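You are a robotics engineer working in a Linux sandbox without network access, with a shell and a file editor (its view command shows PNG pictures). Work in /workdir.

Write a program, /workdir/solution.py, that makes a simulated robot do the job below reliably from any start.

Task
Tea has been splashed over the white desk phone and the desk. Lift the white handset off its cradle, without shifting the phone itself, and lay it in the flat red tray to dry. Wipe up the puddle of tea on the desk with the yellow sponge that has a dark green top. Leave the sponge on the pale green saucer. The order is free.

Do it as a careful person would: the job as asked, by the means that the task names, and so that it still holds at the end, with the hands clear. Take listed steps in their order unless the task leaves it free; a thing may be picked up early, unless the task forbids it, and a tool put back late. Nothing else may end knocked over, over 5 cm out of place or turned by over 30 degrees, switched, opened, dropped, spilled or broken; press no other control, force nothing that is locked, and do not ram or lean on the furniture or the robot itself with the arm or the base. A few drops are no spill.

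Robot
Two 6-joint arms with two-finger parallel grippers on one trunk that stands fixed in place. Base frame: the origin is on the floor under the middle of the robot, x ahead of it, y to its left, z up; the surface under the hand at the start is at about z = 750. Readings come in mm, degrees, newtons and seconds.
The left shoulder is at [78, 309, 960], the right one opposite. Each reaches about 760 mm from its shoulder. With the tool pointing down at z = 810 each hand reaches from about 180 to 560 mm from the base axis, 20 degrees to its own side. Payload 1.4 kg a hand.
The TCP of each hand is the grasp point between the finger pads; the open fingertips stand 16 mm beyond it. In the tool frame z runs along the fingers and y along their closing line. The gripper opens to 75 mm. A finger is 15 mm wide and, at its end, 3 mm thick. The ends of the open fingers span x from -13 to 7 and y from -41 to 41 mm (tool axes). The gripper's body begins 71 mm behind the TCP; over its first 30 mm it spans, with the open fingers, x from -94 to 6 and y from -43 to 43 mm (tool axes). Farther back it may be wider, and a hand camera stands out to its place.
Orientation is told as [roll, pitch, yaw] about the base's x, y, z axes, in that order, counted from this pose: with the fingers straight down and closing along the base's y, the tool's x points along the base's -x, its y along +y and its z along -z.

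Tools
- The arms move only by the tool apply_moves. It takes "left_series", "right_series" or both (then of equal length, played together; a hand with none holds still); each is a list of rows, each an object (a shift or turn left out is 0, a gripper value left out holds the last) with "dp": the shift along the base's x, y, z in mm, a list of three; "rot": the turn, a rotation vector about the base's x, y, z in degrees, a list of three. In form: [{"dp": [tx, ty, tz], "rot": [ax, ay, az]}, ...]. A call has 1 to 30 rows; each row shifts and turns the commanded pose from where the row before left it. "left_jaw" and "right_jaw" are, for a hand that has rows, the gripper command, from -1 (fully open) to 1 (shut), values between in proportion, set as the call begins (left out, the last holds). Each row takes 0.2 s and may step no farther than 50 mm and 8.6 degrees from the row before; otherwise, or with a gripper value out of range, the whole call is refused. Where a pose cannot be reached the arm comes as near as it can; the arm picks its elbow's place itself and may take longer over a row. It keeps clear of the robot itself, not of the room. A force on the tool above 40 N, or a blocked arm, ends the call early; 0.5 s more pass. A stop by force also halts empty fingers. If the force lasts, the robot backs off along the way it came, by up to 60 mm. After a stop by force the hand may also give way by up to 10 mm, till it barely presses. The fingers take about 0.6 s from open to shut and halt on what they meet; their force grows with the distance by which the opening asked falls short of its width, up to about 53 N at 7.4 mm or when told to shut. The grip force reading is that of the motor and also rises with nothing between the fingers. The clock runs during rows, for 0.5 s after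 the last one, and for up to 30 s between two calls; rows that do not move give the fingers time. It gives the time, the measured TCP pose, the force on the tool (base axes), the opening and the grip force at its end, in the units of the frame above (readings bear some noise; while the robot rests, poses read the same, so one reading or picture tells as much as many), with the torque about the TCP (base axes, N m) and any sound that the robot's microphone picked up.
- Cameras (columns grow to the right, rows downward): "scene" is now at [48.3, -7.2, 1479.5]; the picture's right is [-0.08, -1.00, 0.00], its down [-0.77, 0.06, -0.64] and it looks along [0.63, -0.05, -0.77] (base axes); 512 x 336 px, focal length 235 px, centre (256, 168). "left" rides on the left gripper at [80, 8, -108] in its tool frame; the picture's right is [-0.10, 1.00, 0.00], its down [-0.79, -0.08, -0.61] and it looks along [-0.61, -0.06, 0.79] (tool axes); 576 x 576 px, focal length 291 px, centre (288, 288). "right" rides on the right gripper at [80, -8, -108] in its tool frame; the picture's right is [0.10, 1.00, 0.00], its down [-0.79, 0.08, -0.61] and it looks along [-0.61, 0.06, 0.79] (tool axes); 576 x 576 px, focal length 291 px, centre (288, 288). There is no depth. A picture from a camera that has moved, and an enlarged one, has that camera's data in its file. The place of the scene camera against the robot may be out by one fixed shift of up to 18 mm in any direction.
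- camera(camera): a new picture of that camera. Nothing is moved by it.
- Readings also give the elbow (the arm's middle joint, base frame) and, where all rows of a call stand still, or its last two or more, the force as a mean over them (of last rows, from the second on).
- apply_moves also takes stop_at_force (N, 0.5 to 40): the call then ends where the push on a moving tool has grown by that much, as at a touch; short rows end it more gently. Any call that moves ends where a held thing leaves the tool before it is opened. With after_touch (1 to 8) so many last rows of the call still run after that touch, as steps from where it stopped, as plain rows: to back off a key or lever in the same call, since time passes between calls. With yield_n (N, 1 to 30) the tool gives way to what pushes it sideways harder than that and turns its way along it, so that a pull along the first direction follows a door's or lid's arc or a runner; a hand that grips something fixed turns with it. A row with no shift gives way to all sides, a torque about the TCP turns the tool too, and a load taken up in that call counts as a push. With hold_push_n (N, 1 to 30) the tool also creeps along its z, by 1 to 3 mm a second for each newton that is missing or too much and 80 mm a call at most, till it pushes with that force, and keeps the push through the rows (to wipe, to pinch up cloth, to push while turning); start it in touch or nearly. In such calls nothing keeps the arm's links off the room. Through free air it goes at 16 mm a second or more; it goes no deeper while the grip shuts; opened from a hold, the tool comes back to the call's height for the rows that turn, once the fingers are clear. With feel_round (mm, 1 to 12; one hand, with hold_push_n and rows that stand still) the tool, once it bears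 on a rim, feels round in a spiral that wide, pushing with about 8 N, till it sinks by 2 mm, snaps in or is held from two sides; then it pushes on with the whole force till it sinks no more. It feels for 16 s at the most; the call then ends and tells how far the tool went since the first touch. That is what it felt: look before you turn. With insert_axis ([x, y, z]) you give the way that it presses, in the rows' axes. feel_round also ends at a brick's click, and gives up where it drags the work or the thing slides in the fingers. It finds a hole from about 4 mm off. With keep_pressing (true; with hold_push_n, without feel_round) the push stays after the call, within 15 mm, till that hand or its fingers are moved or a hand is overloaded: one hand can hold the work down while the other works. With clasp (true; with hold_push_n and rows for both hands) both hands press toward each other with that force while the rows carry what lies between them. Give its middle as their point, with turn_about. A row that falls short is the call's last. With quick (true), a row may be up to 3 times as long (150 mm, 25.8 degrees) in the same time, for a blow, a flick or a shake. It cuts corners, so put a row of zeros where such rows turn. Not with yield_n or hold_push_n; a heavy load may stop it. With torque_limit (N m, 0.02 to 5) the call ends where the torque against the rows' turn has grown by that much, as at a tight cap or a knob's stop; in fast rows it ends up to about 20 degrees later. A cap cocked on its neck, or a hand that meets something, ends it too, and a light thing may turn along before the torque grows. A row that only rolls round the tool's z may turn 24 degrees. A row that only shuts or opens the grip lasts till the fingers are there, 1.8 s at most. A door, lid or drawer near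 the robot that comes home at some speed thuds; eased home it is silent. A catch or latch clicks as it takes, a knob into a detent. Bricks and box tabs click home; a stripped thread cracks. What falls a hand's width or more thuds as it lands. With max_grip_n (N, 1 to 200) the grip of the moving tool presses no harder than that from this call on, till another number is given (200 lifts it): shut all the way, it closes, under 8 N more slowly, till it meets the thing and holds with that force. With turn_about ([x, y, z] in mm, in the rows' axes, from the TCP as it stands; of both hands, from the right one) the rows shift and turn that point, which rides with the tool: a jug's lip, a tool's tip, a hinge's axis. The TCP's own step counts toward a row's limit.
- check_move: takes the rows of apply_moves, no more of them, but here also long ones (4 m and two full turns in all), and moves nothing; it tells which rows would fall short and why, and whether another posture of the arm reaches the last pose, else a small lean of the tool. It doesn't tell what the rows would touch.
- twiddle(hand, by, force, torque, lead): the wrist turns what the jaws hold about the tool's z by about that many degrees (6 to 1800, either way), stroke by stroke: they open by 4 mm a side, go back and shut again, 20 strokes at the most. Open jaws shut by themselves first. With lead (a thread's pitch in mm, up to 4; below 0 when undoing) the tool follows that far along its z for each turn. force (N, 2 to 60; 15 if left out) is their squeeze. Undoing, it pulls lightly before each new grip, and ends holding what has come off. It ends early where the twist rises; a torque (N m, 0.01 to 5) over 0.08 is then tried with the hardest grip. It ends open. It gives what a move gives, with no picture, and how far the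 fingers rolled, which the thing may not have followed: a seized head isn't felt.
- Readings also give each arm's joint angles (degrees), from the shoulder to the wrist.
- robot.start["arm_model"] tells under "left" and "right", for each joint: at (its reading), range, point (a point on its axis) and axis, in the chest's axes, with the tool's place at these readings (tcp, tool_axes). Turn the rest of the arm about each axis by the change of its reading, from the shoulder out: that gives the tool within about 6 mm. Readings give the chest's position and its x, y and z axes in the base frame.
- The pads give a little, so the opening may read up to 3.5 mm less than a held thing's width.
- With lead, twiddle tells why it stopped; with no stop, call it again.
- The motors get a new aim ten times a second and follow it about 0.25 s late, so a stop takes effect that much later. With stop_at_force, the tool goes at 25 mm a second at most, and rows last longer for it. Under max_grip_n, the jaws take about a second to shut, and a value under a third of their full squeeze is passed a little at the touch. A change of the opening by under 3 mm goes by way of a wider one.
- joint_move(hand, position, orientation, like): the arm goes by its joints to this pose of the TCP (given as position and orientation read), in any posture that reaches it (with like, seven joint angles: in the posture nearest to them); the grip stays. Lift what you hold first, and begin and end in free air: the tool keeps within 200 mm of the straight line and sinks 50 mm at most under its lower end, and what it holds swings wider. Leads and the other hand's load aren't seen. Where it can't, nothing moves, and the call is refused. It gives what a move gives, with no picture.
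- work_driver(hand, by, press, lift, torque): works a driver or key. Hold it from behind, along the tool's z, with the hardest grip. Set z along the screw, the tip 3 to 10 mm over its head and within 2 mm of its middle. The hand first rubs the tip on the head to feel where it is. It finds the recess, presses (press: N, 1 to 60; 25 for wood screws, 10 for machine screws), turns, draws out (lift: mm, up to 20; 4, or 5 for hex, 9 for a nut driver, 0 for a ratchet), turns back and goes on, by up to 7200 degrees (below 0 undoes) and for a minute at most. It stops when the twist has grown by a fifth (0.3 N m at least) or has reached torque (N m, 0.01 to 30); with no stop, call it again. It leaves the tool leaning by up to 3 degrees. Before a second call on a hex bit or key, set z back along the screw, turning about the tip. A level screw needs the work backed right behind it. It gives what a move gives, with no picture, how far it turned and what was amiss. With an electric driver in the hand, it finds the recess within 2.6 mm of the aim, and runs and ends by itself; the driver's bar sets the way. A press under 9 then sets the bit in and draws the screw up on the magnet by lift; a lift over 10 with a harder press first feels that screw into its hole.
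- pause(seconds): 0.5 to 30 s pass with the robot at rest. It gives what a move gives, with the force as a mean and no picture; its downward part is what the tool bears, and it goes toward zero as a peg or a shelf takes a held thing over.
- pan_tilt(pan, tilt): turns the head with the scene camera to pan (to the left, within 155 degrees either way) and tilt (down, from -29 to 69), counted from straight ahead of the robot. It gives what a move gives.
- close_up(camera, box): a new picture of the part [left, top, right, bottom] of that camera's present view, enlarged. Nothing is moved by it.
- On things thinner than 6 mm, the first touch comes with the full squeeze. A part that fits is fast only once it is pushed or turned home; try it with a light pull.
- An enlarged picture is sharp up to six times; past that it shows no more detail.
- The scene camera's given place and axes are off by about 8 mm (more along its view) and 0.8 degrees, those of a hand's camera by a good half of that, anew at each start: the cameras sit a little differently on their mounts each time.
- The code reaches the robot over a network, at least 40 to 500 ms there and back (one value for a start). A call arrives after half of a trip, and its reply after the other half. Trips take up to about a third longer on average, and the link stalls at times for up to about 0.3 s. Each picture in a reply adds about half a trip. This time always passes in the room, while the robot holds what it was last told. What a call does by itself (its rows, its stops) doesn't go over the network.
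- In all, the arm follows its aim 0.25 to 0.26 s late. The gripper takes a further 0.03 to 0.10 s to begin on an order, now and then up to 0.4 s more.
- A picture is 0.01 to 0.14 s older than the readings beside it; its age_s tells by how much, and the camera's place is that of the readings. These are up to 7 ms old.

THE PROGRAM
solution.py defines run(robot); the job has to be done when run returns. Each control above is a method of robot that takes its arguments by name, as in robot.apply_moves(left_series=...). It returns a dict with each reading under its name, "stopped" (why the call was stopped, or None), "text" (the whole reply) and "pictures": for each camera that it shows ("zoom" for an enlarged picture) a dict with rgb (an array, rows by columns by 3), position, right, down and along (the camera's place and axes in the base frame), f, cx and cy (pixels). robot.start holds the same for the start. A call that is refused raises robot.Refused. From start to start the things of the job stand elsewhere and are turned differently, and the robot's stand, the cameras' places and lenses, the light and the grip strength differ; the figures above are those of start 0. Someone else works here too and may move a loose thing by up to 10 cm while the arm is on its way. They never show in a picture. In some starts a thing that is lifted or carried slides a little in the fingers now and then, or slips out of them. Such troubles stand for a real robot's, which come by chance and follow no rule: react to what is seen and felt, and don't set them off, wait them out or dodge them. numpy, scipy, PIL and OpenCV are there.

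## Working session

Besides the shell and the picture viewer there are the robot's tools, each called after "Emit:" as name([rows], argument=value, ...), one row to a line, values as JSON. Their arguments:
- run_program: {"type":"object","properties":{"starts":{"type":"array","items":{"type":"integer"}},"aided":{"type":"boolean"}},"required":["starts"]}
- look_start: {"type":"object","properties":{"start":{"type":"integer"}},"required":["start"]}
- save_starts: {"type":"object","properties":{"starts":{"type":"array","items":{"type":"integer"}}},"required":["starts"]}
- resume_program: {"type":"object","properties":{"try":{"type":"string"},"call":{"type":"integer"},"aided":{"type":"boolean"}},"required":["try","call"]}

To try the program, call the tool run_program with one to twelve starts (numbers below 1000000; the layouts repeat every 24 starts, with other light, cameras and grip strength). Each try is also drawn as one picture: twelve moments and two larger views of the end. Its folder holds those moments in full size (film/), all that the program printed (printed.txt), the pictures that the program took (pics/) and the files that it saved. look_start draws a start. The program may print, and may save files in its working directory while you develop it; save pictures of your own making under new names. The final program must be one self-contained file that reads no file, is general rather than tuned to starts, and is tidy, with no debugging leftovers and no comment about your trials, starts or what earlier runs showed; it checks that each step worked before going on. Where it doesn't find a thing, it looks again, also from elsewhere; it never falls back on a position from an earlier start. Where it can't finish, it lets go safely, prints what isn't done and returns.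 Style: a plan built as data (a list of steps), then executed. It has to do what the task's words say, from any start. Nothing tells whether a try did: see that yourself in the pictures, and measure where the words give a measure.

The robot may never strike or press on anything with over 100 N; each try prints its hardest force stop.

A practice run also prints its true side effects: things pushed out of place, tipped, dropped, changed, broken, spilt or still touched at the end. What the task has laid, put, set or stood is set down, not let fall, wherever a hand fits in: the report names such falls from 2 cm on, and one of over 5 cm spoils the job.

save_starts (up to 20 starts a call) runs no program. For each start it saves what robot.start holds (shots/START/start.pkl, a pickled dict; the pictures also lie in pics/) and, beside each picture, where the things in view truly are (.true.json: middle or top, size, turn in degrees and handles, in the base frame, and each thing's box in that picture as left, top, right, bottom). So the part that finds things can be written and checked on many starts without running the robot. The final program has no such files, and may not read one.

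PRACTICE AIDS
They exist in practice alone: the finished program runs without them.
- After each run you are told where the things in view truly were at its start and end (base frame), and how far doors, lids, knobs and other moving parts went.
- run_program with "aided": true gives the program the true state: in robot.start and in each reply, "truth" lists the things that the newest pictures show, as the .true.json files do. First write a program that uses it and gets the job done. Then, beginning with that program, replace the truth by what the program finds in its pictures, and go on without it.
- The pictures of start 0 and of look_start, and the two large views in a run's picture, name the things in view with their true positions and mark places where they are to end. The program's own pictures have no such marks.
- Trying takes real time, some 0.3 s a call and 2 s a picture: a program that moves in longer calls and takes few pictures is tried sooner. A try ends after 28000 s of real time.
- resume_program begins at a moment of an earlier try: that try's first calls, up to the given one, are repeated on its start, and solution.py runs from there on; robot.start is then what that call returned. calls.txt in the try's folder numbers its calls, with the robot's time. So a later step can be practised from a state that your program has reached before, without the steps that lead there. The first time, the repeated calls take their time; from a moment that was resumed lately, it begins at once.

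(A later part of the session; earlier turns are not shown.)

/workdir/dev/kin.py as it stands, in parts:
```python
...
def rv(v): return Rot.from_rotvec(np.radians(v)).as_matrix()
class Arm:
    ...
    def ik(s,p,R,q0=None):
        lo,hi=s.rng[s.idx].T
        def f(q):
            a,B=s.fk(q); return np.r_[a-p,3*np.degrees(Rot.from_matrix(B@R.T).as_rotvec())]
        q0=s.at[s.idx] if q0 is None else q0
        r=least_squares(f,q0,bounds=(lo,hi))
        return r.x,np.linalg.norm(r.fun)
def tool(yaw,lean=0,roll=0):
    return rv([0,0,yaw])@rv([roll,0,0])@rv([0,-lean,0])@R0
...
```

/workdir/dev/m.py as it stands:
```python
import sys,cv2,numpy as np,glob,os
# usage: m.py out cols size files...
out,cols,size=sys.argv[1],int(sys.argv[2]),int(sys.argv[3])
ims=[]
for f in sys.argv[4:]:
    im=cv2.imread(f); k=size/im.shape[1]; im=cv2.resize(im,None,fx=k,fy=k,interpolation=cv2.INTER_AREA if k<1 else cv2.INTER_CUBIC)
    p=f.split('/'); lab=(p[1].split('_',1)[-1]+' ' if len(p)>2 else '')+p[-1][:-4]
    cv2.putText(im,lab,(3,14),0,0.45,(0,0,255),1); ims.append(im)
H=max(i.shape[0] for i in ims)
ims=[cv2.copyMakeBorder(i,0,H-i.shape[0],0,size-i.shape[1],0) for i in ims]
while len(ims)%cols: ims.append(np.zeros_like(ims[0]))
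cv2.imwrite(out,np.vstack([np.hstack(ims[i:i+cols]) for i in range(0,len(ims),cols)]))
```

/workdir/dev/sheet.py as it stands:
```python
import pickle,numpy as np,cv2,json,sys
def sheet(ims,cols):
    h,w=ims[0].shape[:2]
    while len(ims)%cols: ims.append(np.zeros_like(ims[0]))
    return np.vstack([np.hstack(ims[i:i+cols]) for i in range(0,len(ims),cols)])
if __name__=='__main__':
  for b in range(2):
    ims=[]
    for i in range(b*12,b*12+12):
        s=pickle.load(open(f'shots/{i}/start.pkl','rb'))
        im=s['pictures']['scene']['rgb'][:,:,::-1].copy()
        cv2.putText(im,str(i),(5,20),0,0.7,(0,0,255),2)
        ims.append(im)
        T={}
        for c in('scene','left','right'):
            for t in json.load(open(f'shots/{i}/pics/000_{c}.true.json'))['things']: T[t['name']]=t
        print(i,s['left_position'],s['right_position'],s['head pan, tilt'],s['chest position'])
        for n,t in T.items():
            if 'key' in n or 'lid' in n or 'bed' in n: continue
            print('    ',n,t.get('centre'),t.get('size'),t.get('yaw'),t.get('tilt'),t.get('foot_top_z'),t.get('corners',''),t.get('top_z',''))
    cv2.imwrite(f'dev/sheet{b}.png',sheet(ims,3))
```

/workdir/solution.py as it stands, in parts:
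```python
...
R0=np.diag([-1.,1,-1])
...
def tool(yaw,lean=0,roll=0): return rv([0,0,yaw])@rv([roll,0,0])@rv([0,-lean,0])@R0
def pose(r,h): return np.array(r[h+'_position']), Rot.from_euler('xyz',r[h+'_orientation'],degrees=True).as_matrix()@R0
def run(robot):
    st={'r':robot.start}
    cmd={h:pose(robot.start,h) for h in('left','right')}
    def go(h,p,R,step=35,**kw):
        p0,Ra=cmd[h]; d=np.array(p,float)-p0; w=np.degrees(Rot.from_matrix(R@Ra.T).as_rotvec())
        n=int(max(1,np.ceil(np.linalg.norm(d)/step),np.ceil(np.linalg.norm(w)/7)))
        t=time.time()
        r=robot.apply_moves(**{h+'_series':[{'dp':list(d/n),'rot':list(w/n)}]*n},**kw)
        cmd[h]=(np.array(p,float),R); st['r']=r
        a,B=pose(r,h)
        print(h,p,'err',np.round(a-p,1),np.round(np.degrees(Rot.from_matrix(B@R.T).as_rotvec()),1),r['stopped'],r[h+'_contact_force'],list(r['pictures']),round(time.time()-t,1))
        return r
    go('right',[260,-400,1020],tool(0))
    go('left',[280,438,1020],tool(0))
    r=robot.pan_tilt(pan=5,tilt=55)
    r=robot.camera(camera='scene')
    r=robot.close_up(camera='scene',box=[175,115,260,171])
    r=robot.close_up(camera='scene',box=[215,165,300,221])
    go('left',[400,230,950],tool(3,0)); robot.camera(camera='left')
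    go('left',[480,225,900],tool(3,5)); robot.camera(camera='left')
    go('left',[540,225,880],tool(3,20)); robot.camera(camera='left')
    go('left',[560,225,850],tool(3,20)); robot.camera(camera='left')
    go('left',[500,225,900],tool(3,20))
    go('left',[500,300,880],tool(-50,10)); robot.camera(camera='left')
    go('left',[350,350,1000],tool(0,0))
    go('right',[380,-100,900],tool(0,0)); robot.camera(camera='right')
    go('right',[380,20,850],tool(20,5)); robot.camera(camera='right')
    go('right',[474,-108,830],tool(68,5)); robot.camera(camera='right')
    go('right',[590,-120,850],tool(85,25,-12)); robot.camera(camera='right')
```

View /workdir/dev/b.png

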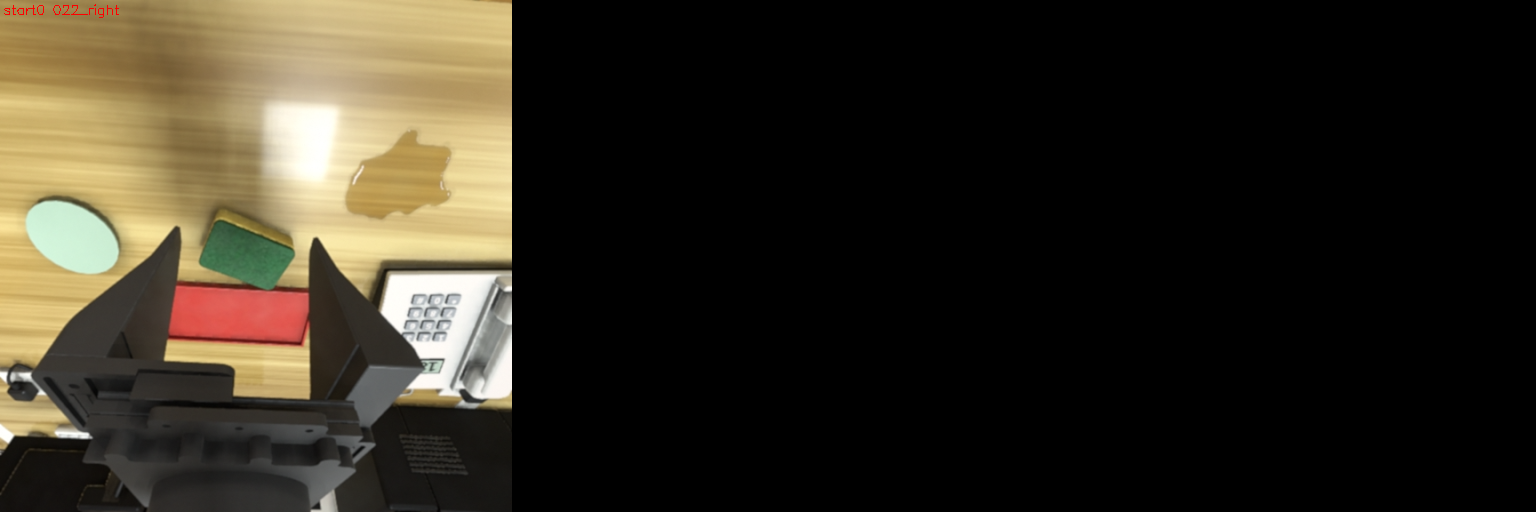

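```bash
cd /workdir; P=runs/004_start0/pics; python3 dev/m.py dev/a.png 3 512 $P/00[4-6]*.png $P/0{10,13,15,18,25,29}*.png
```

```text
(no output)
```

View /workdir/dev/a.png

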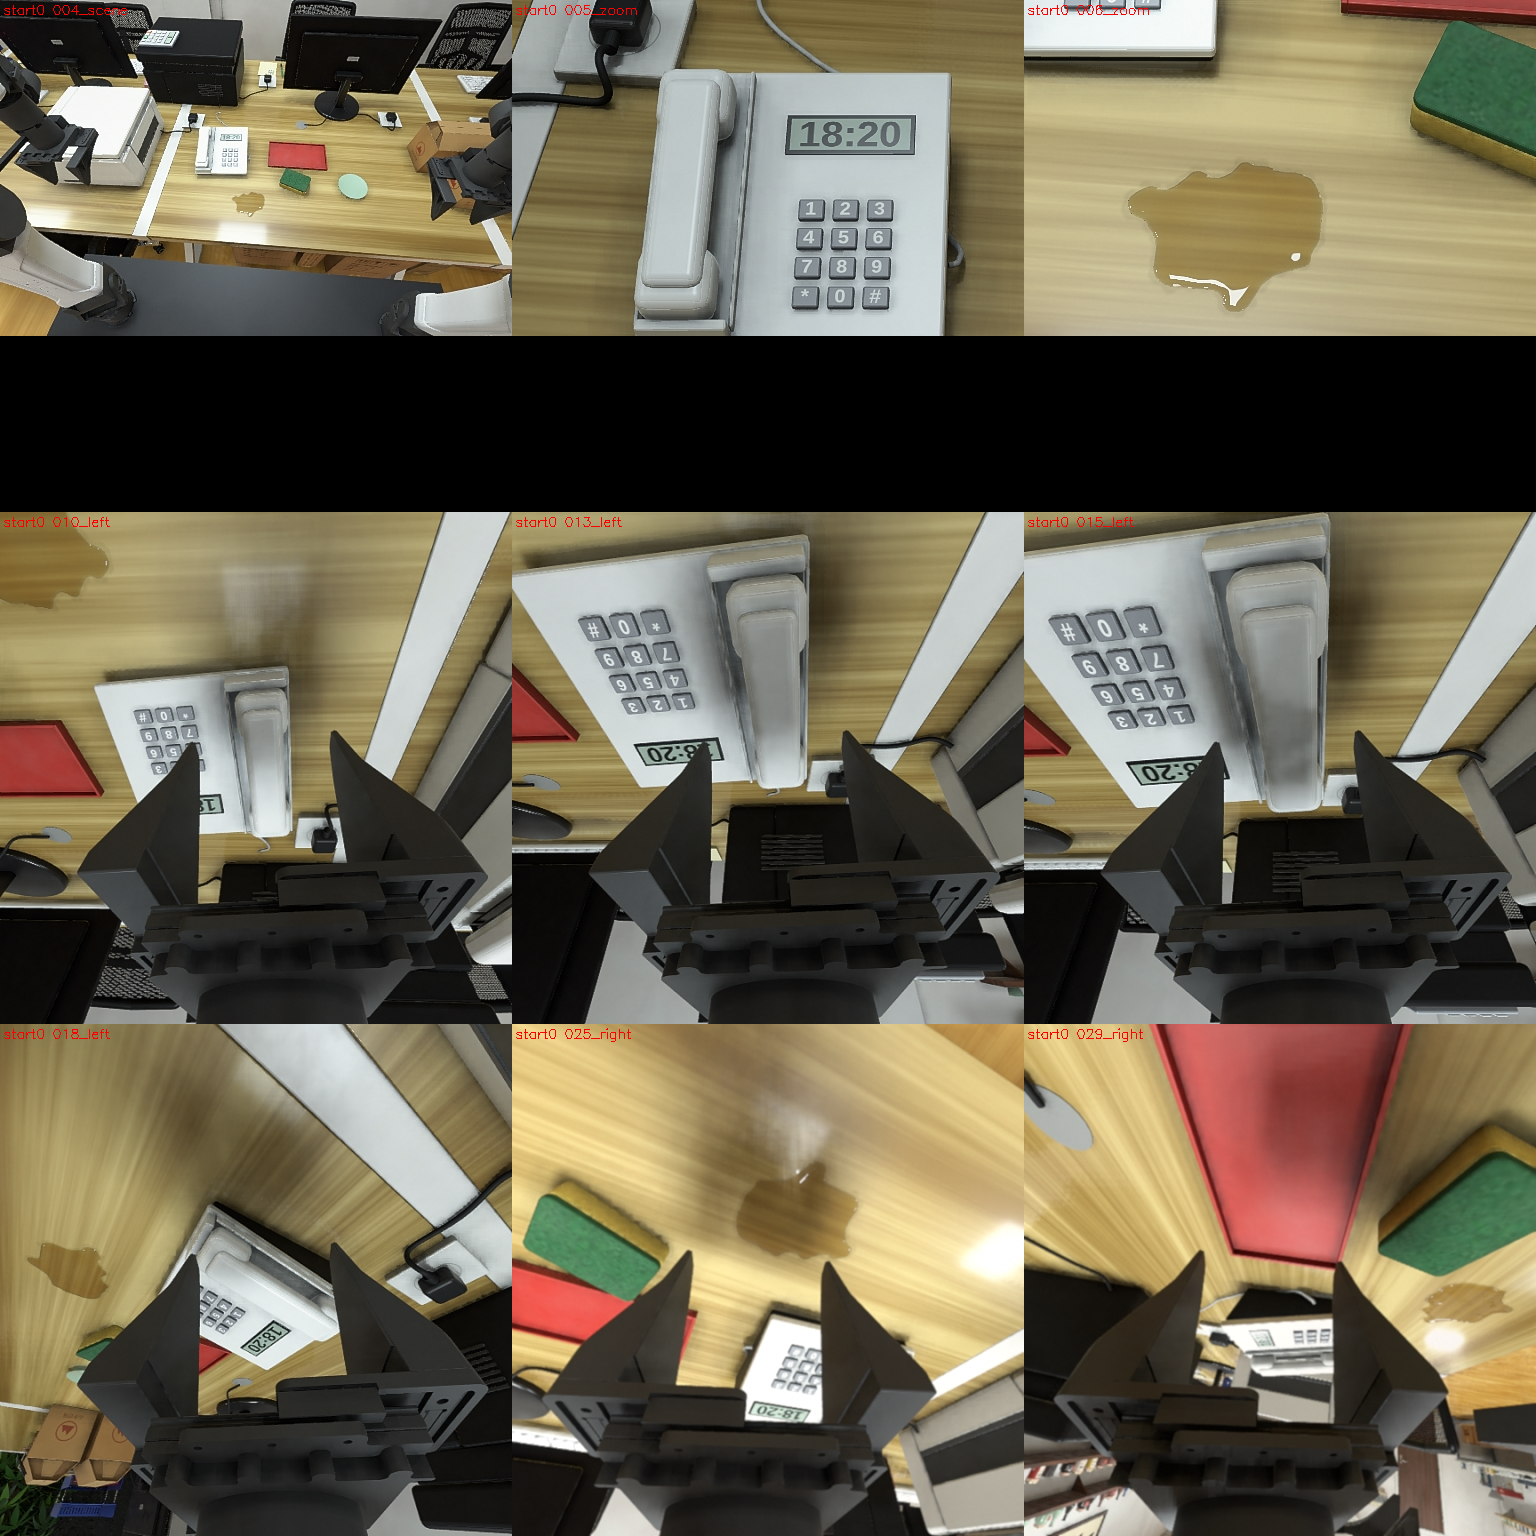

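```bash
cd /workdir; python3 - <<'E'
import cv2,numpy as np,pickle,sys
sys.path.insert(0,'dev')
from sheet import sheet
ims=[]
for i in range(24):
    s=pickle.load(open(f'shots/{i}/start.pkl','rb'))
    p=s['pictures']['right']
    im=cv2.resize(p['rgb'][60:420,:,::-1],None,fx=.55,fy=.55,interpolation=cv2.INTER_AREA); cv2.putText(im,str(i),(5,20),0,0.7,(0,0,255),2); ims.append(im)
    print(i,p['rgb'].shape,p['f'],s['pictures']['left']['f'],s['pictures']['scene']['f'],s['pictures']['scene']['rgb'].shape,s['pictures']['scene']['position'],end=' | ')
    from kin import *
    for h in('right',):
        R=Rot.from_euler('xyz',s[h+'_orientation'],degrees=True).as_matrix()@R0
        p=s['pictures'][h]
        print(np.round(R.T@(p['position']-s[h+'_position']),1),np.round(R.T@p['along'],3))
cv2.imwrite('dev/a.png',sheet(ims,5))
E
```

```text
0 (576, 576, 3) 290.8 290.8 234.8 (336, 512, 3) [  48.3   -7.2 1479.5] | [  80.6   -7.4 -107.1] [-0.61   0.059  0.791]
1 (576, 576, 3) 290.8 290.8 223.1 (336, 512, 3) [  17.8  -33.2 1457.5] | [  80.5   -8.  -107.5] [-0.609  0.059  0.791]
2 (576, 576, 3) 290.8 290.8 236.3 (336, 512, 3) [ 2.230e+01 -1.000e-01  1.455e+03] | [  79.9   -8.4 -107. ] [-0.61   0.061  0.79 ]
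3 (576, 576, 3) 290.8 290.8 195.0 (336, 512, 3) [  22.4  -23.6 1458. ] | [  80.3   -7.9 -107.3] [-0.61   0.061  0.79 ]
4 (576, 576, 3) 290.8 290.8 236.3 (336, 512, 3) [  33.8   -9.6 1464.3] | [  79.9   -8.5 -107.4] [-0.609  0.061  0.791]
5 (576, 576, 3) 290.8 290.8 264.8 (336, 512, 3) [  31.8  -20.5 1464.6] | [  79.3   -8.2 -107.2] [-0.609  0.06   0.791]
6 (576, 576, 3) 290.8 290.8 194.5 (336, 512, 3) [  21.9    9.6 1455.2] | [  78.4   -7.8 -105.7] [-0.609  0.06   0.791]
7 (576, 576, 3) 290.8 290.8 199.0 (336, 512, 3) [  42.3    7.2 1472.4] | [  80.    -8.3 -107.5] [-0.61   0.061  0.79 ]
8 (576, 576, 3) 290.8 290.8 241.9 (336, 512, 3) [  38.8  -23.5 1471.8] | [  79.    -7.5 -107.4] [-0.609  0.059  0.791]
9 (576, 576, 3) 290.8 290.8 209.2 (336, 512, 3) [  36.4  -21.8 1469. ] | [  80.2   -7.6 -107.6] [-0.608  0.058  0.792]
10 (576, 576, 3) 290.8 290.8 234.2 (336, 512, 3) [  47.5  -14.7 1479.4] | [  79.9   -8.2 -107.4] [-0.61   0.058  0.79 ]
11 (576, 576, 3) 290.8 290.8 201.7 (336, 512, 3) [  29.3  -18.9 1462. ] | [  79.5   -8.  -107.4] [-0.611  0.059  0.79 ]
12 (576, 576, 3) 290.8 290.8 206.3 (336, 512, 3) [  19.9    6.6 1453.6] | [  80.1   -7.6 -107.3] [-0.609  0.059  0.791]
13 (576, 576, 3) 290.8 290.8 207.7 (336, 512, 3) [  20.7   -7.3 1454.3] | [  80.1   -7.8 -107.4] [-0.61  0.06  0.79]
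14 (576, 576, 3) 290.8 290.8 227.5 (336, 512, 3) [  45.1  -20.8 1477.9] | [  79.7   -8.4 -107.3] [-0.609  0.06   0.791]
15 (576, 576, 3) 290.8 290.8 243.8 (336, 512, 3) [  44.6  -31.9 1481.3] | [  80.4   -7.4 -107.6] [-0.608  0.059  0.792]
16 (576, 576, 3) 290.8 290.8 196.9 (336, 512, 3) [  44.2    4.4 1474.4] | [  80.2   -7.8 -107.4] [-0.609  0.058  0.791]
17 (576, 576, 3) 290.8 290.8 243.8 (336, 512, 3) [  19.9  -15.  1454.5] | [  79.2   -8.1 -107.4] [-0.61   0.059  0.791]
18 (576, 576, 3) 290.8 290.8 207.8 (336, 512, 3) [  32.1  -34.  1468.9] | [  79.8   -8.7 -107.5] [-0.609  0.06   0.791]
19 (576, 576, 3) 290.8 290.8 197.8 (336, 512, 3) [  40.3  -16.9 1471.7] | [  79.9   -7.8 -107.7] [-0.608  0.059  0.792]
20 (576, 576, 3) 290.8 290.8 195.7 (336, 512, 3) [  48.4  -32.2 1486.4] | [  79.8   -8.3 -107.5] [-0.61   0.059  0.791]
21 (576, 576, 3) 290.8 290.8 207.3 (336, 512, 3) [  49.8   -7.8 1481.4] | [  80.1   -7.7 -107.5] [-0.608  0.059  0.792]
22 (576, 576, 3) 290.8 290.8 240.5 (336, 512, 3) [  32.5  -18.4 1464.6] | [  79.6   -7.8 -107.5] [-0.609  0.061  0.791]
23 (576, 576, 3) 290.8 290.8 228.9 (336, 512, 3) [  35.     3.3 1465. ] | [  80.2   -8.3 -107.3] [-0.61  0.06  0.79]
```

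View /workdir/dev/a.png

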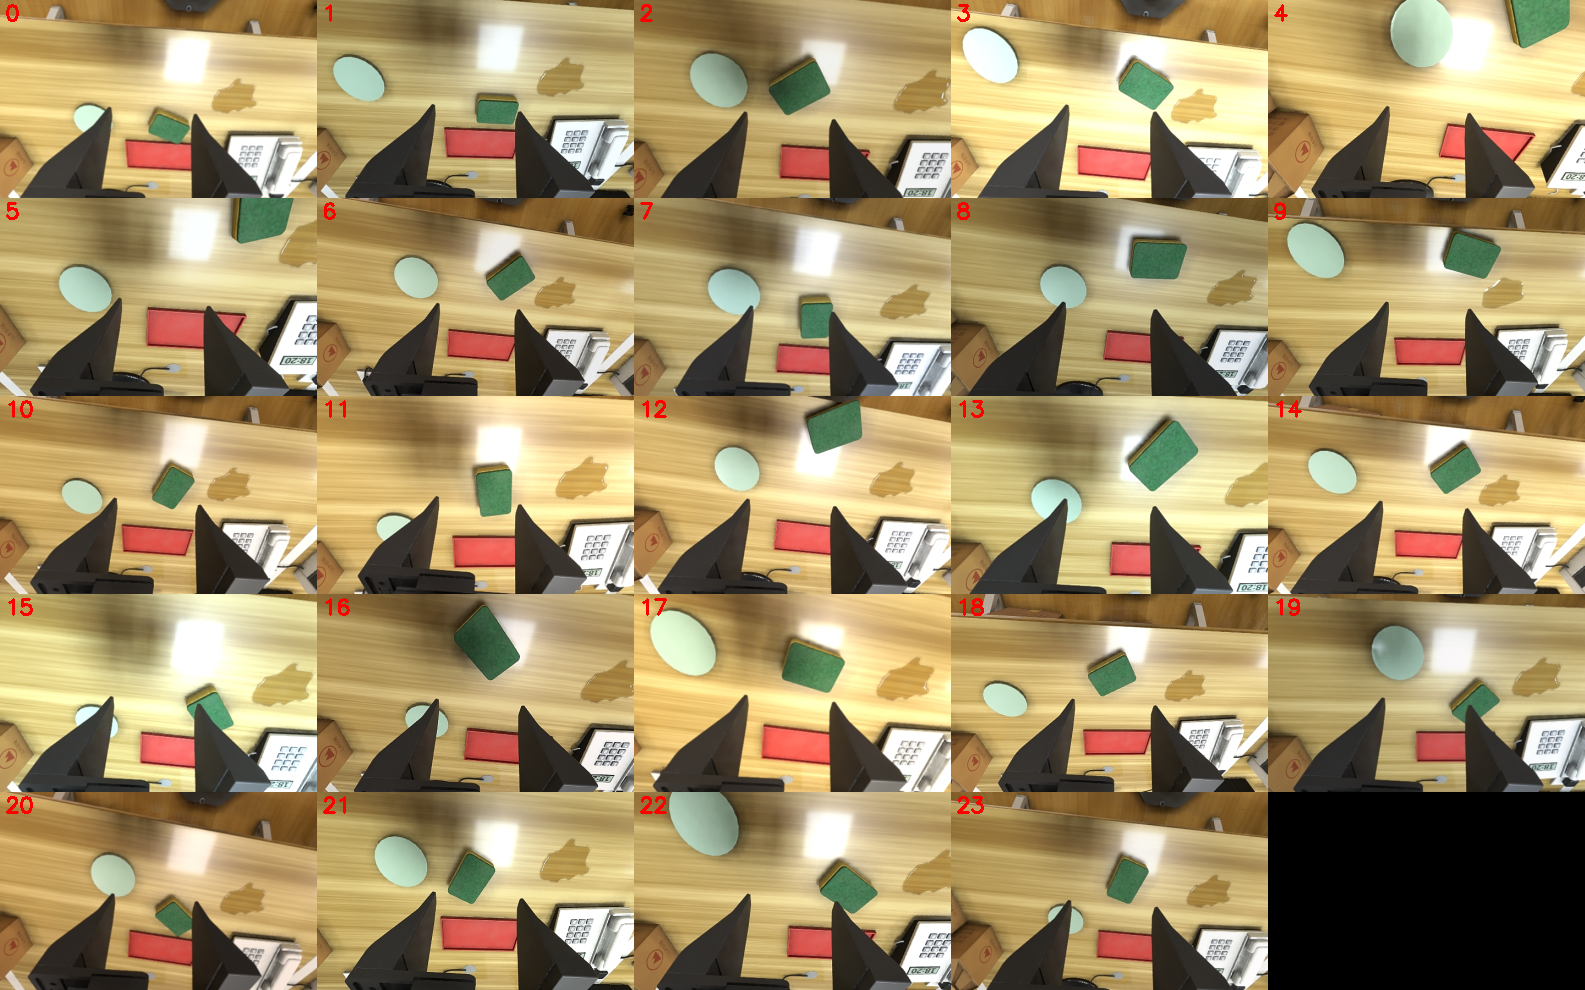

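```bash
cd /workdir; cat > dev/tips.py <<'E'
import cv2,numpy as np,pickle,sys
sys.path.insert(0,'dev')
from sheet import sheet
ims=[]
for i in range(0,24,2):
    s=pickle.load(open(f'shots/{i}/start.pkl','rb'))
    for h in('right','left'):
        p=s['pictures'][h]
        im=cv2.resize(p['rgb'][230:330,170:410,::-1],None,fx=1.5,fy=1.5,interpolation=cv2.INTER_CUBIC); ims.append(im)
cv2.imwrite('dev/a.png',sheet(ims,4))
p=s['pictures']['right']
for h in ('right','left'):
  p=s['pictures'][h]
  from kin import *
  R=Rot.from_euler('xyz',s[h+'_orientation'],degrees=True).as_matrix()@R0
  for t in ([0,-39,16],[0,39,16],[0,0,0],[7,-37.5,16],[7,37.5,16]):
    d=np.array(s[h+'_position'])+R@t-p['position']
    print(h,t,288+p['f']*d@p['right']/(d@p['along']),288+p['f']*d@p['down']/(d@p['along']))
E
python3 dev/tips.py
```

```text
right [0, -39, 16] 209.4811529692958 257.09865256446716
right [0, 39, 16] 363.49562191806785 269.40273074697393
right [0, 0, 0] 287.7921207341865 282.2915459409885
right [7, -37.5, 16] 211.63527182471228 244.97340737138413
right [7, 37.5, 16] 364.1195448124528 257.54217022932886
left [0, -39, 16] 211.8797877709485 270.3886043776295
left [0, 39, 16] 365.85105159696997 257.34714854247204
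left [0, 0, 0] 287.7201253779027 282.9351875667161
left [7, -37.5, 16] 211.2043048719945 258.53300273417125
left [7, 37.5, 16] 363.6399757583829 245.24894721664631
```

View /workdir/dev/a.png

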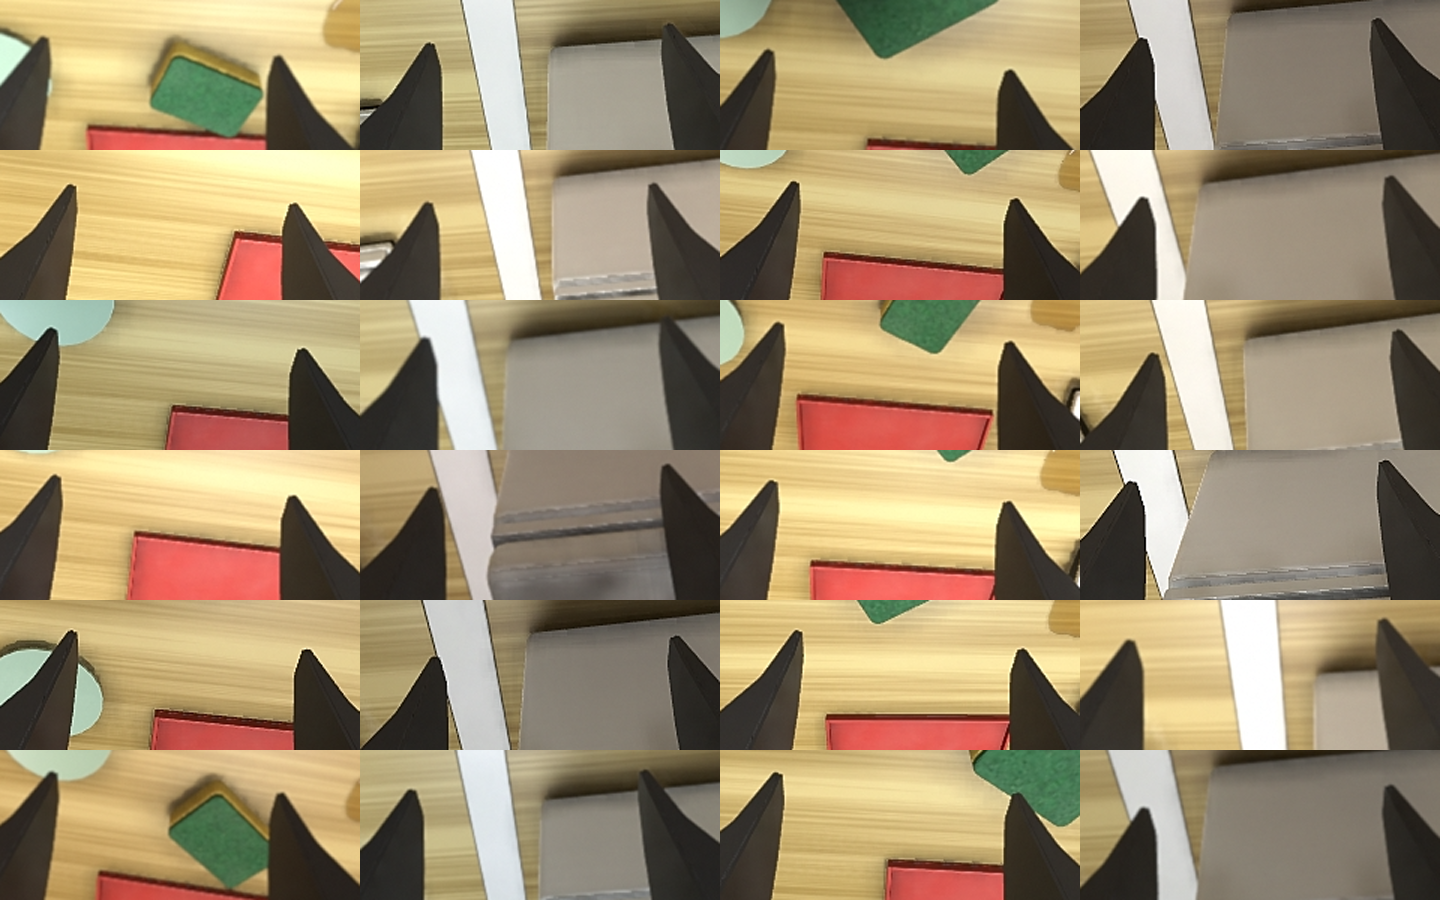

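```bash
cd /workdir; cat > dev/tips.py <<'E'
import cv2,numpy as np,pickle,sys
sys.path.insert(0,'dev')
from kin import *
def tip(rgb,guess,side):
    x,y=int(guess[0]),int(guess[1])
    k=4
    win=cv2.resize(rgb[y-30:y+60,x-40:x+40].astype(np.float32),None,fx=k,fy=k,interpolation=cv2.INTER_CUBIC).max(2)
    seed=(k*85,k*(40+side*14))
    dark=np.median(win[seed[0]-8:seed[0]+8,seed[1]-8:seed[1]+8]); bright=np.median(win[:k*18])
    n,lab=cv2.connectedComponents((win<dark+0.4*(bright-dark)).astype(np.uint8))
    ys,xs=np.nonzero(lab==lab[seed]); top=ys.min(); m=ys<top+4*k
    return np.array([x-40+(xs[m].mean()+.5)/k,y-30+(top+.5)/k]),dark,bright
out={}
for h in('right','left'):
    rows=[]
    for i in range(24):
        s=pickle.load(open(f'shots/{i}/start.pkl','rb')); p=s['pictures'][h]
        g=[(209,255),(364,268)] if h=='right' else [(212,268),(366,255)]
        a,d,b=tip(p['rgb'],g[0],-1); c,d2,b2=tip(p['rgb'],g[1],1)
        rows.append(np.r_[a,c,c-a,d,b,d2,b2])
    rows=np.array(rows); np.set_printoptions(precision=1,suppress=True,linewidth=150); print(rows[:12]); print(h,np.median(rows,0),rows.std(0))
E
python3 dev/tips.py
```

```text
[[173.1 248.1 355.6 267.4 182.5  19.2  72.  244.3  52.3 252.6]
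 [210.8 249.4 369.  262.6 158.2  13.2  55.4 197.8  42.9 161.5]
 [202.  263.4 363.4 276.9 161.4  13.5  60.2 141.5  43.5 205.8]
 [210.2 250.4 371.2 263.1 160.9  12.8  88.2 254.9  67.2 236.1]
 [217.  253.1 366.2 265.6 149.2  12.5  60.  230.2  60.6 255. ]
 [217.2 241.6 379.8 256.4 162.6  14.8  59.5 193.4  48.4 222.9]
 [219.3 251.1 367.  262.4 147.8  11.2  44.3 206.9  41.4 203.8]
 [213.1 255.6 361.4 266.6 148.3  11.   58.5 203.7  48.8 207.8]
 [204.1 248.6 371.9 262.4 167.8  13.8  49.5 200.8  38.7 191.8]
 [215.6 248.6 366.9 261.4 151.3  12.8  61.6 218.6  47.1 227.8]
 [208.7 245.1 363.3 257.9 154.6  12.8  62.  212.2  45.1 210.3]
 [217.9 242.4 369.1 257.1 151.2  14.8  67.3 215.8  57.  233.1]]
right [209.4 248.6 367.2 262.2 158.9  13.4  61.8 210.2  47.8 223.5] [ 9.5  5.   5.5  4.8  7.2  1.5 10.3 25.1  7.1 37.8]
[[216.2 258.6 391.3 243.1 175.1 -15.5  49.4 197.1  50.3 141.7]
 [198.5 250.6 366.3 236.4 167.9 -14.2  34.9 132.9  38.7 121. ]
 [211.2 255.4 368.5 242.1 157.3 -13.2  37.7 177.8  45.3  98.7]
 [211.8 255.6 395.1 238.4 183.3 -17.2  57.8 228.2  59.1 143.8]
 [215.1 264.9 366.2 252.6 151.  -12.2  56.4 226.1  60.8 100.2]
 [215.4 260.6 365.5 247.1 150.1 -13.5  36.7 154.   41.5 117.1]
 [211.9 261.9 377.5 247.9 165.6 -14.   46.5 224.7  54.   76. ]
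 [211.1 253.4 376.6 237.9 165.5 -15.5  42.  194.3  41.9 138.1]
 [213.  255.6 394.7 236.1 181.7 -19.5  47.4 214.4  52.5  86.6]
 [205.7 254.6 392.7 235.9 187.  -18.8  52.7 229.7  61.7 151. ]
 [218.8 265.4 344.6 225.1 125.8 -40.2  48.4 223.7 171.7  95. ]
 [203.5 254.6 366.8 241.6 163.3 -13.   46.6 212.9  54.  163.2]]
left [211.7 256.8 373.2 242.4 163.3 -14.   43.  193.8  47.2 124.8] [ 6.3  4.8 12.6  6.8 13.2  6.5  6.9 29.4 25.8 29.6]
```

```bash
cd /workdir; cat > dev/err.py <<'E'
import cv2,numpy as np,pickle,sys,json,glob
sys.path.insert(0,'dev')
from kin import *
from scipy.optimize import least_squares
np.set_printoptions(precision=1,suppress=True,linewidth=150)
def tip(rgb,guess,side):
    x,y=int(guess[0]),int(guess[1]); k=4
    win=cv2.resize(rgb[y-30:y+60,x-40:x+40].astype(np.float32),None,fx=k,fy=k,interpolation=cv2.INTER_CUBIC).max(2)
    seed=(k*85,k*(40+side*14))
    dark=np.median(win[seed[0]-8:seed[0]+8,seed[1]-8:seed[1]+8]); bright=np.median(win[:k*18])
    n,lab=cv2.connectedComponents((win<dark+0.4*(bright-dark)).astype(np.uint8))
    ys,xs=np.nonzero(lab==lab[seed]); top=ys.min(); m=ys<top+4*k
    return np.array([x-40+(xs[m].mean()+.5)/k,y-30+(top+.5)/k])
def box_sd(p,c,yaw,half,r):
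    a=np.radians(yaw); q=(p[:,:2]-c[:2])@np.array([[np.cos(a),-np.sin(a)],[np.sin(a),np.cos(a)]])
    d=np.abs(q)-np.array(half)+r
    return np.linalg.norm(np.maximum(d,0),axis=1)+np.minimum(d.max(1),0)-r
def outline(mask,dark):
    cs,_=cv2.findContours(mask.astype(np.uint8),cv2.RETR_EXTERNAL,cv2.CHAIN_APPROX_NONE)
    pts=[c[:,0] for c in cs if cv2.contourArea(c)>400]
    if not pts: return np.zeros((0,2))
    c=np.vstack(pts); ok=(dark[c[:,1],c[:,0]]==0)&(c.min(1)>2)&(c.max(1)<573)
    return c[ok]+.5
for i in range(1,24):
    s=pickle.load(open(f'shots/{i}/start.pkl','rb')); p=s['pictures']['right']; h='right'
    T={}
    for c in('scene','left','right'):
        for t in json.load(open(f'shots/{i}/pics/000_{c}.true.json'))['things']: T[t['name']]=t
    tcp=np.array(s[h+'_position']); R=Rot.from_euler('xyz',s[h+'_orientation'],degrees=True).as_matrix()@R0
    A=np.c_[p['right'],p['down'],p['along']]; pos=np.array(p['position']); f=p['f']
    tp=np.array([tip(p['rgb'],(209,255),-1),tip(p['rgb'],(364,268),1)])
    P=tcp+np.array([[4.5,-39.3,16],[4.5,39.3,16]])@R.T
    def res(t):
        d=(P-pos-A@t)@A; return (288+f*d[:,:2]/d[:,2:]-tp).ravel()
    t=least_squares(res,np.zeros(3)).x; pos=pos+A@t
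    im=cv2.GaussianBlur(p['rgb'].astype(np.float32),(0,0),.8); wood=np.median(im[120:250].reshape(-1,3),0); n=im/wood*[200,175,115]
    r,g,b=n.transpose(2,0,1)
    dark=(im.max(2)<0.36*wood.max())&(im.max(2)-im.min(2)<18); dark[:230]=0
    dark=cv2.dilate(cv2.morphologyEx(dark.astype(np.uint8),cv2.MORPH_OPEN,np.ones((5,5))),np.ones((11,11)))
    keep=np.zeros_like(dark); keep[:370]=1
    sp=outline((g>1.15*r)&(g<160)&(g>1.1*b)&(keep>0),dark); tr=outline((r>1.7*g)&(r>1.6*b)&(b>0.6*g)&(keep>0),dark); sa=outline((g>1.0*r)&(g>140)&(b>.8*r)&(keep>0),dark)
    co=np.array(T['sponge']['corners']); e=co[1]-co[0]; e2=co[2]-co[1]; e=e if np.hypot(*e[:2])>np.hypot(*e2[:2]) else e2; syaw=np.degrees(np.arctan2(e[1],e[0]))
    def back(px,z,x):
        M=rv(x[:3]); o=tcp+x[3:6]+M@(pos-tcp); d=np.c_[(px-288)/f,np.ones(len(px))]@(M@A).T
        return o+d*((z-o[2])/d[:,2])[:,None]
    def res(x):
        return np.r_[box_sd(back(sp,781,x),np.array(T['sponge']['centre']),syaw,(x[6],x[7]),8),box_sd(back(tr,762,x),np.array(T['void card tray']['centre']),90,(110,60),1),
          box_sd(back(sa,762,x),np.array(T['saucer']['centre']),0,(50,50),50)]
    x=np.r_[np.zeros(6),48,33]
    for fs in (10,3,1): x=least_squares(res,x,loss='cauchy',f_scale=fs).x
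    print(i,'mount',t,'rot',x[:3],'shift',x[3:6],'sponge',2*x[6:],len(sp),len(tr),len(sa),round(np.median(abs(res(x))),2))
E
python3 dev/err.py
```

```text
1 mount [-1.   0.7  0.7] rot [ 0.2 -1.8 -2.6] shift [-1.9  4.5  0.1] sponge [91.6 63.9] 193 311 237 0.53
2 mount [ 2.7 -6.8  2.6] rot [ 2.4 -1.9 -0.9] shift [-18.2 -14.9   4. ] sponge [95. 68.] 265 231 639 1.35
3 mount [-1.7 -0.3  2.9] rot [ 5.9 -8.5  4.2] shift [-23.9 -60.6 -53.8] sponge [164.8  56.9] 223 341 250 2.03
4 mount [-1.6 -0.6 -8.4] rot [-1.7 -3.7  1.5] shift [-4.7 -0.   5. ] sponge [94.3 64.5] 336 346 390 0.37
5 mount [-4.8  2.7  4. ] rot [-1.1 -3.6 -1.8] shift [-1.1  3.   1.7] sponge [97.3 64.3] 336 390 472 0.79
6 mount [ -2.7   0.8 -12.2] rot [ 0.7 -0.8  2.1] shift [-3.6  0.5  2.2] sponge [93.2 64.3] 200 330 829 2.83
7 mount [ 0.5 -1.5 -9.4] rot [ 1.6 -3.8  2.1] shift [-10.   -0.1  -3.9] sponge [98.5 63. ] 167 224 374 0.69
8 mount [-0.5 -1.2  7.8] rot [ 0.4 -1.2  0.9] shift [-2.8 -0.1  2. ] sponge [93.7 63.7] 290 207 514 0.62
9 mount [-1.9  1.7 -6. ] rot [ 1.2 -1.2 -2.6] shift [-3.1  2.3  2.3] sponge [93.7 63.3] 268 326 277 0.5
10 mount [ 1.4  2.6 -3.2] rot [-0.4 -2.5  0.1] shift [-2.8  0.4  2.5] sponge [93.3 63.3] 188 347 913 198.87
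11 mount [-2.7  3.5 -6.4] rot [-33.1   7.1 111.8] shift [ 185.   -95.2 -314.8] sponge [183.9 414.6] 261 330 1145 0.02
12 mount [0.6 1.4 0.8] rot [-0.6  0.5  2.6] shift [-2.7 -1.3  1.4] sponge [93.2 63.2] 298 316 942 4.1
13 mount [-0.7  0.9  4.9] rot [ 1.2 -2.5 -3.9] shift [-19.  -10.6  -2.9] sponge [92.5 66.6] 277 179 230 0.46
14 mount [ 2.6 -0.5 -0.5] rot [ 1.7 -2.7 -0.1] shift [-4.5  2.9  3.2] sponge [92.8 63.8] 209 325 229 0.56
15 mount [2.3 2.  1.9] rot [-1.2 -3.1  0.4] shift [-10.1  -9.2   0.8] sponge [100.4  64.1] 146 244 53 0.63
16 mount [-4.   0.3 -0.3] rot [-0.8 -1.9  1.1] shift [-1.  -1.9  3.2] sponge [94.8 64.4] 293 247 706 5.23
17 mount [2.7 2.3 2. ] rot [ 0.1 -0.4  3.5] shift [-2.2 -1.   2. ] sponge [92.2 62.7] 294 356 1025 4.34
18 mount [-3.8  0.7 -7.1] rot [ 3.3 -3.4 -2.5] shift [-5.2  5.8  3.1] sponge [93.2 64. ] 210 316 516 0.84
19 mount [-0.1  0.5  1. ] rot [-20.8 -36.   -8.7] shift [ 125.8  -35.  -250. ] sponge [164.7 323.5] 367 223 864 0.01
20 mount [ 3.9  2.7 -4.7] rot [-3.8 -0.8  3.1] shift [ 0.4 -5.9  2. ] sponge [93.4 63.1] 150 331 508 1.65
21 mount [-2.3  4.6  2.3] rot [ 1.9  0.5 -1.6] shift [-3.2  2.1  3.5] sponge [93.9 63.3] 224 405 259 0.54
22 mount [-0.4  1.6  2.3] rot [-2.  -3.4 -2.4] shift [-2.1  7.6  0.9] sponge [93.1 63.4] 588 234 719 14.62
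23 mount [-2.8 -3.   1.1] rot [ 26.3 -31.9  80.5] shift [ 249.3   46.3 -281.9] sponge [424.6 233.5] 209 255 730 0.28
```

```bash
cd /workdir; cat > dev/k3.py <<'E'
import sys; sys.path.insert(0,'dev')
from kin import *
np.set_printoptions(precision=0,suppress=True,linewidth=200)
s=pickle.load(open('shots/0/start.pkl','rb'))
L,Rr=Arm(s,'left'),Arm(s,'right')
def rad(p): return np.degrees(np.arctan2(p[1]+300,p[0]-60))
for lean in (20,30):
  print('lean',lean)
  for p in ([245,-89,778],[480,-100,778],[480,-100,850],[560,-60,778],[340,-220,778],[250,-220,850],[420,150,775],[440,100,775],[308,-361,790],[529,-276,790]):
    out=[]
    for d in (-90,0,90):
        q,e=Rr.ik(np.array(p),tool(rad(p)+d,lean)); out.append(f'{q} {e:.0f}')
    print(p,*out,sep=' | ')
E
python3 dev/k3.py
python3 - <<'E'
s=open('solution.py').read()
s=s[:s.index("    go('right',[260")]
s=s.replace("r[h+'_contact_force'],list(r['pictures']),round(time.time()-t,1))","r[h+'_contact_force'],r[h+'_finger_gap'],r[h+'_finger_force'])")
s=s.replace("print(h,p,","print(h,np.round(p),")
s+='''    go('right',[260,-400,1020],tool(0))
    go('left',[280,438,1020],tool(0))
    r=robot.pan_tilt(pan=5,tilt=55)
    r=robot.camera(camera='scene')
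    r=robot.close_up(camera='scene',box=[200,150,330,235])
    go('right',[440,-190,900],tool(69,10)); 
    go('right',[474,-108,830],tool(69,28)); robot.camera(camera='right')
    go('right',[476,-108,805],tool(69,28),step=10); robot.camera(camera='right')
    go('right',[476,-108,776],tool(69,28),step=10); robot.camera(camera='right')
    for j in (-0.5,-0.3,-0.1):
        go('right',[476,-108,776],tool(69,28),right_jaw=j); 
    robot.camera(camera='right')
    go('right',[476,-108,820],tool(69,28),step=10); robot.camera(camera='right')
    go('right',[350,0,820],tool(47,28),step=20); 
    for z in (795,785,780,775,770,765):
        go('right',[350,0,z],tool(47,28),step=5)
    robot.camera(camera='right')
    r=robot.close_up(camera='scene',box=[200,150,330,235])
    go('right',[420,80,765],tool(47,28),step=10)
    robot.camera(camera='right')
    go('right',[420,80,820],tool(47,28),step=10)
    go('right',[350,-150,820],tool(47,28),step=20)
    r=robot.close_up(camera='scene',box=[200,150,330,235])
'''
open('solution.py','w').write(s)
E
```

```text
lean 20
[245, -89, 778] | [ 52.  20. 131.  30. 110.  93.] 0 | [ 49.  14. 142.   5.  90.   0.] 0 | [ 46.  20. 131.  30.  70. -93.] 0
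[480, -100, 778] | [ 27.  53.  72.  55. 110.  92.] 0 | [25. 45. 89. 26. 90.  0.] 0 | [ 24.  54.  72.  55.  70. -92.] 0
[480, -100, 850] | [ 27.  48.  65.  68. 110.  92.] 0 | [25. 38. 83. 39. 90.  0.] 0 | [ 24.  48.  65.  68.  70. -92.] 0
[560, -60, 778] | [ 27.  83.  14.  80. 110.  91.] 13 | [26. 68. 45. 47. 90.  0.] 0 | [ 24.  83.  14.  80.  70. -91.] 13
[340, -220, 778] | [ 19.  22. 128.  31. 110.  93.] 0 | [ 16.  16. 139.   5.  90.  -0.] 0 | [ 13.  22. 128.  31.  70. -93.] 0
[250, -220, 850] | [ 27.  -6. 140.  47. 110.  95.] 0 | [ 23. -17. 149.  27.  90.  -0.] 0 | [ 19.  -6. 140.  47.  70. -95.] 0
[420, 150, 775] | [ 53.  84.  14.  76. 110.  90.] 25 | [51. 84. 14. 62. 90.  0.] 1 | [ 50.  84.  14.  76.  70. -90.] 25
[440, 100, 775] | [ 48.  83.  14.  80. 110.  91.] 11 | [46. 67. 48. 45. 90.  0.] 0 | [ 45.  83.  14.  80.  70. -91.] 11
[308, -361, 790] | [-10.  14. 136.  31. 110.  94.] 0 | [-14.   7. 147.   7.  90.  -0.] 0 | [-17.  14. 136.  31.  70. -94.] 0
[529, -276, 790] | [  5.  53.  69.  58. 110.  92.] 0 | [ 3. 45. 87. 29. 90. -0.] 0 | [  1.  53.  69.  58.  70. -92.] 0
lean 30
[245, -89, 778] | [ 58.  22. 129.  34. 120. 101.] 0 | [ 49.   9. 152. -11.  90.   0.] 0 | [  40.   23.  129.   34.   60. -100.] 0
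[480, -100, 778] | [ 31.  55.  70.  58. 120.  96.] 0 | [ 25.  39. 103.   8.  90.   0.] 0 | [ 20.  55.  70.  58.  60. -96.] 0
[480, -100, 850] | [ 31.  50.  63.  70. 120.  96.] 0 | [25. 31. 98. 21. 90.  0.] 0 | [ 20.  50.  63.  70.  60. -96.] 0
[560, -60, 778] | [ 30.  84.  14.  80. 120.  94.] 15 | [26. 56. 70. 23. 90.  0.] 0 | [ 21.  84.  14.  80.  60. -94.] 15
[340, -220, 778] | [ 25.  24. 126.  35. 120. 100.] 0 | [ 16.  11. 149. -11.  90.  -0.] 0 | [   7.   24.  126.   35.   60. -100.] 0
[250, -220, 850] | [ 35.  -3. 139.  51. 119. 104.] 0 | [ 23. -27. 158.  19.  90.  -0.] 0 | [  11.   -3.  139.   51.   61. -104.] 0
[420, 150, 775] | [ 56.  84.  14.  76. 120.  92.] 27 | [51. 62. 59. 28. 90.  0.] 0 | [ 47.  84.  14.  76.  60. -92.] 27
[440, 100, 775] | [ 51.  84.  14.  81. 120.  94.] 13 | [46. 56. 72. 22. 90.  0.] 0 | [ 42.  84.  14.  81.  60. -94.] 13
[308, -361, 790] | [ -4.  16. 134.  35. 120. 102.] 0 | [-14.   1. 157.  -8.  90.  -0.] 0 | [ -24.   16.  134.   35.   61. -102.] 0
[529, -276, 790] | [  8.  55.  67.  61. 120.  96.] 0 | [  3.  38. 101.  10.  90.  -0.] 0 | [ -3.  55.  67.  61.  60. -96.] 0
```

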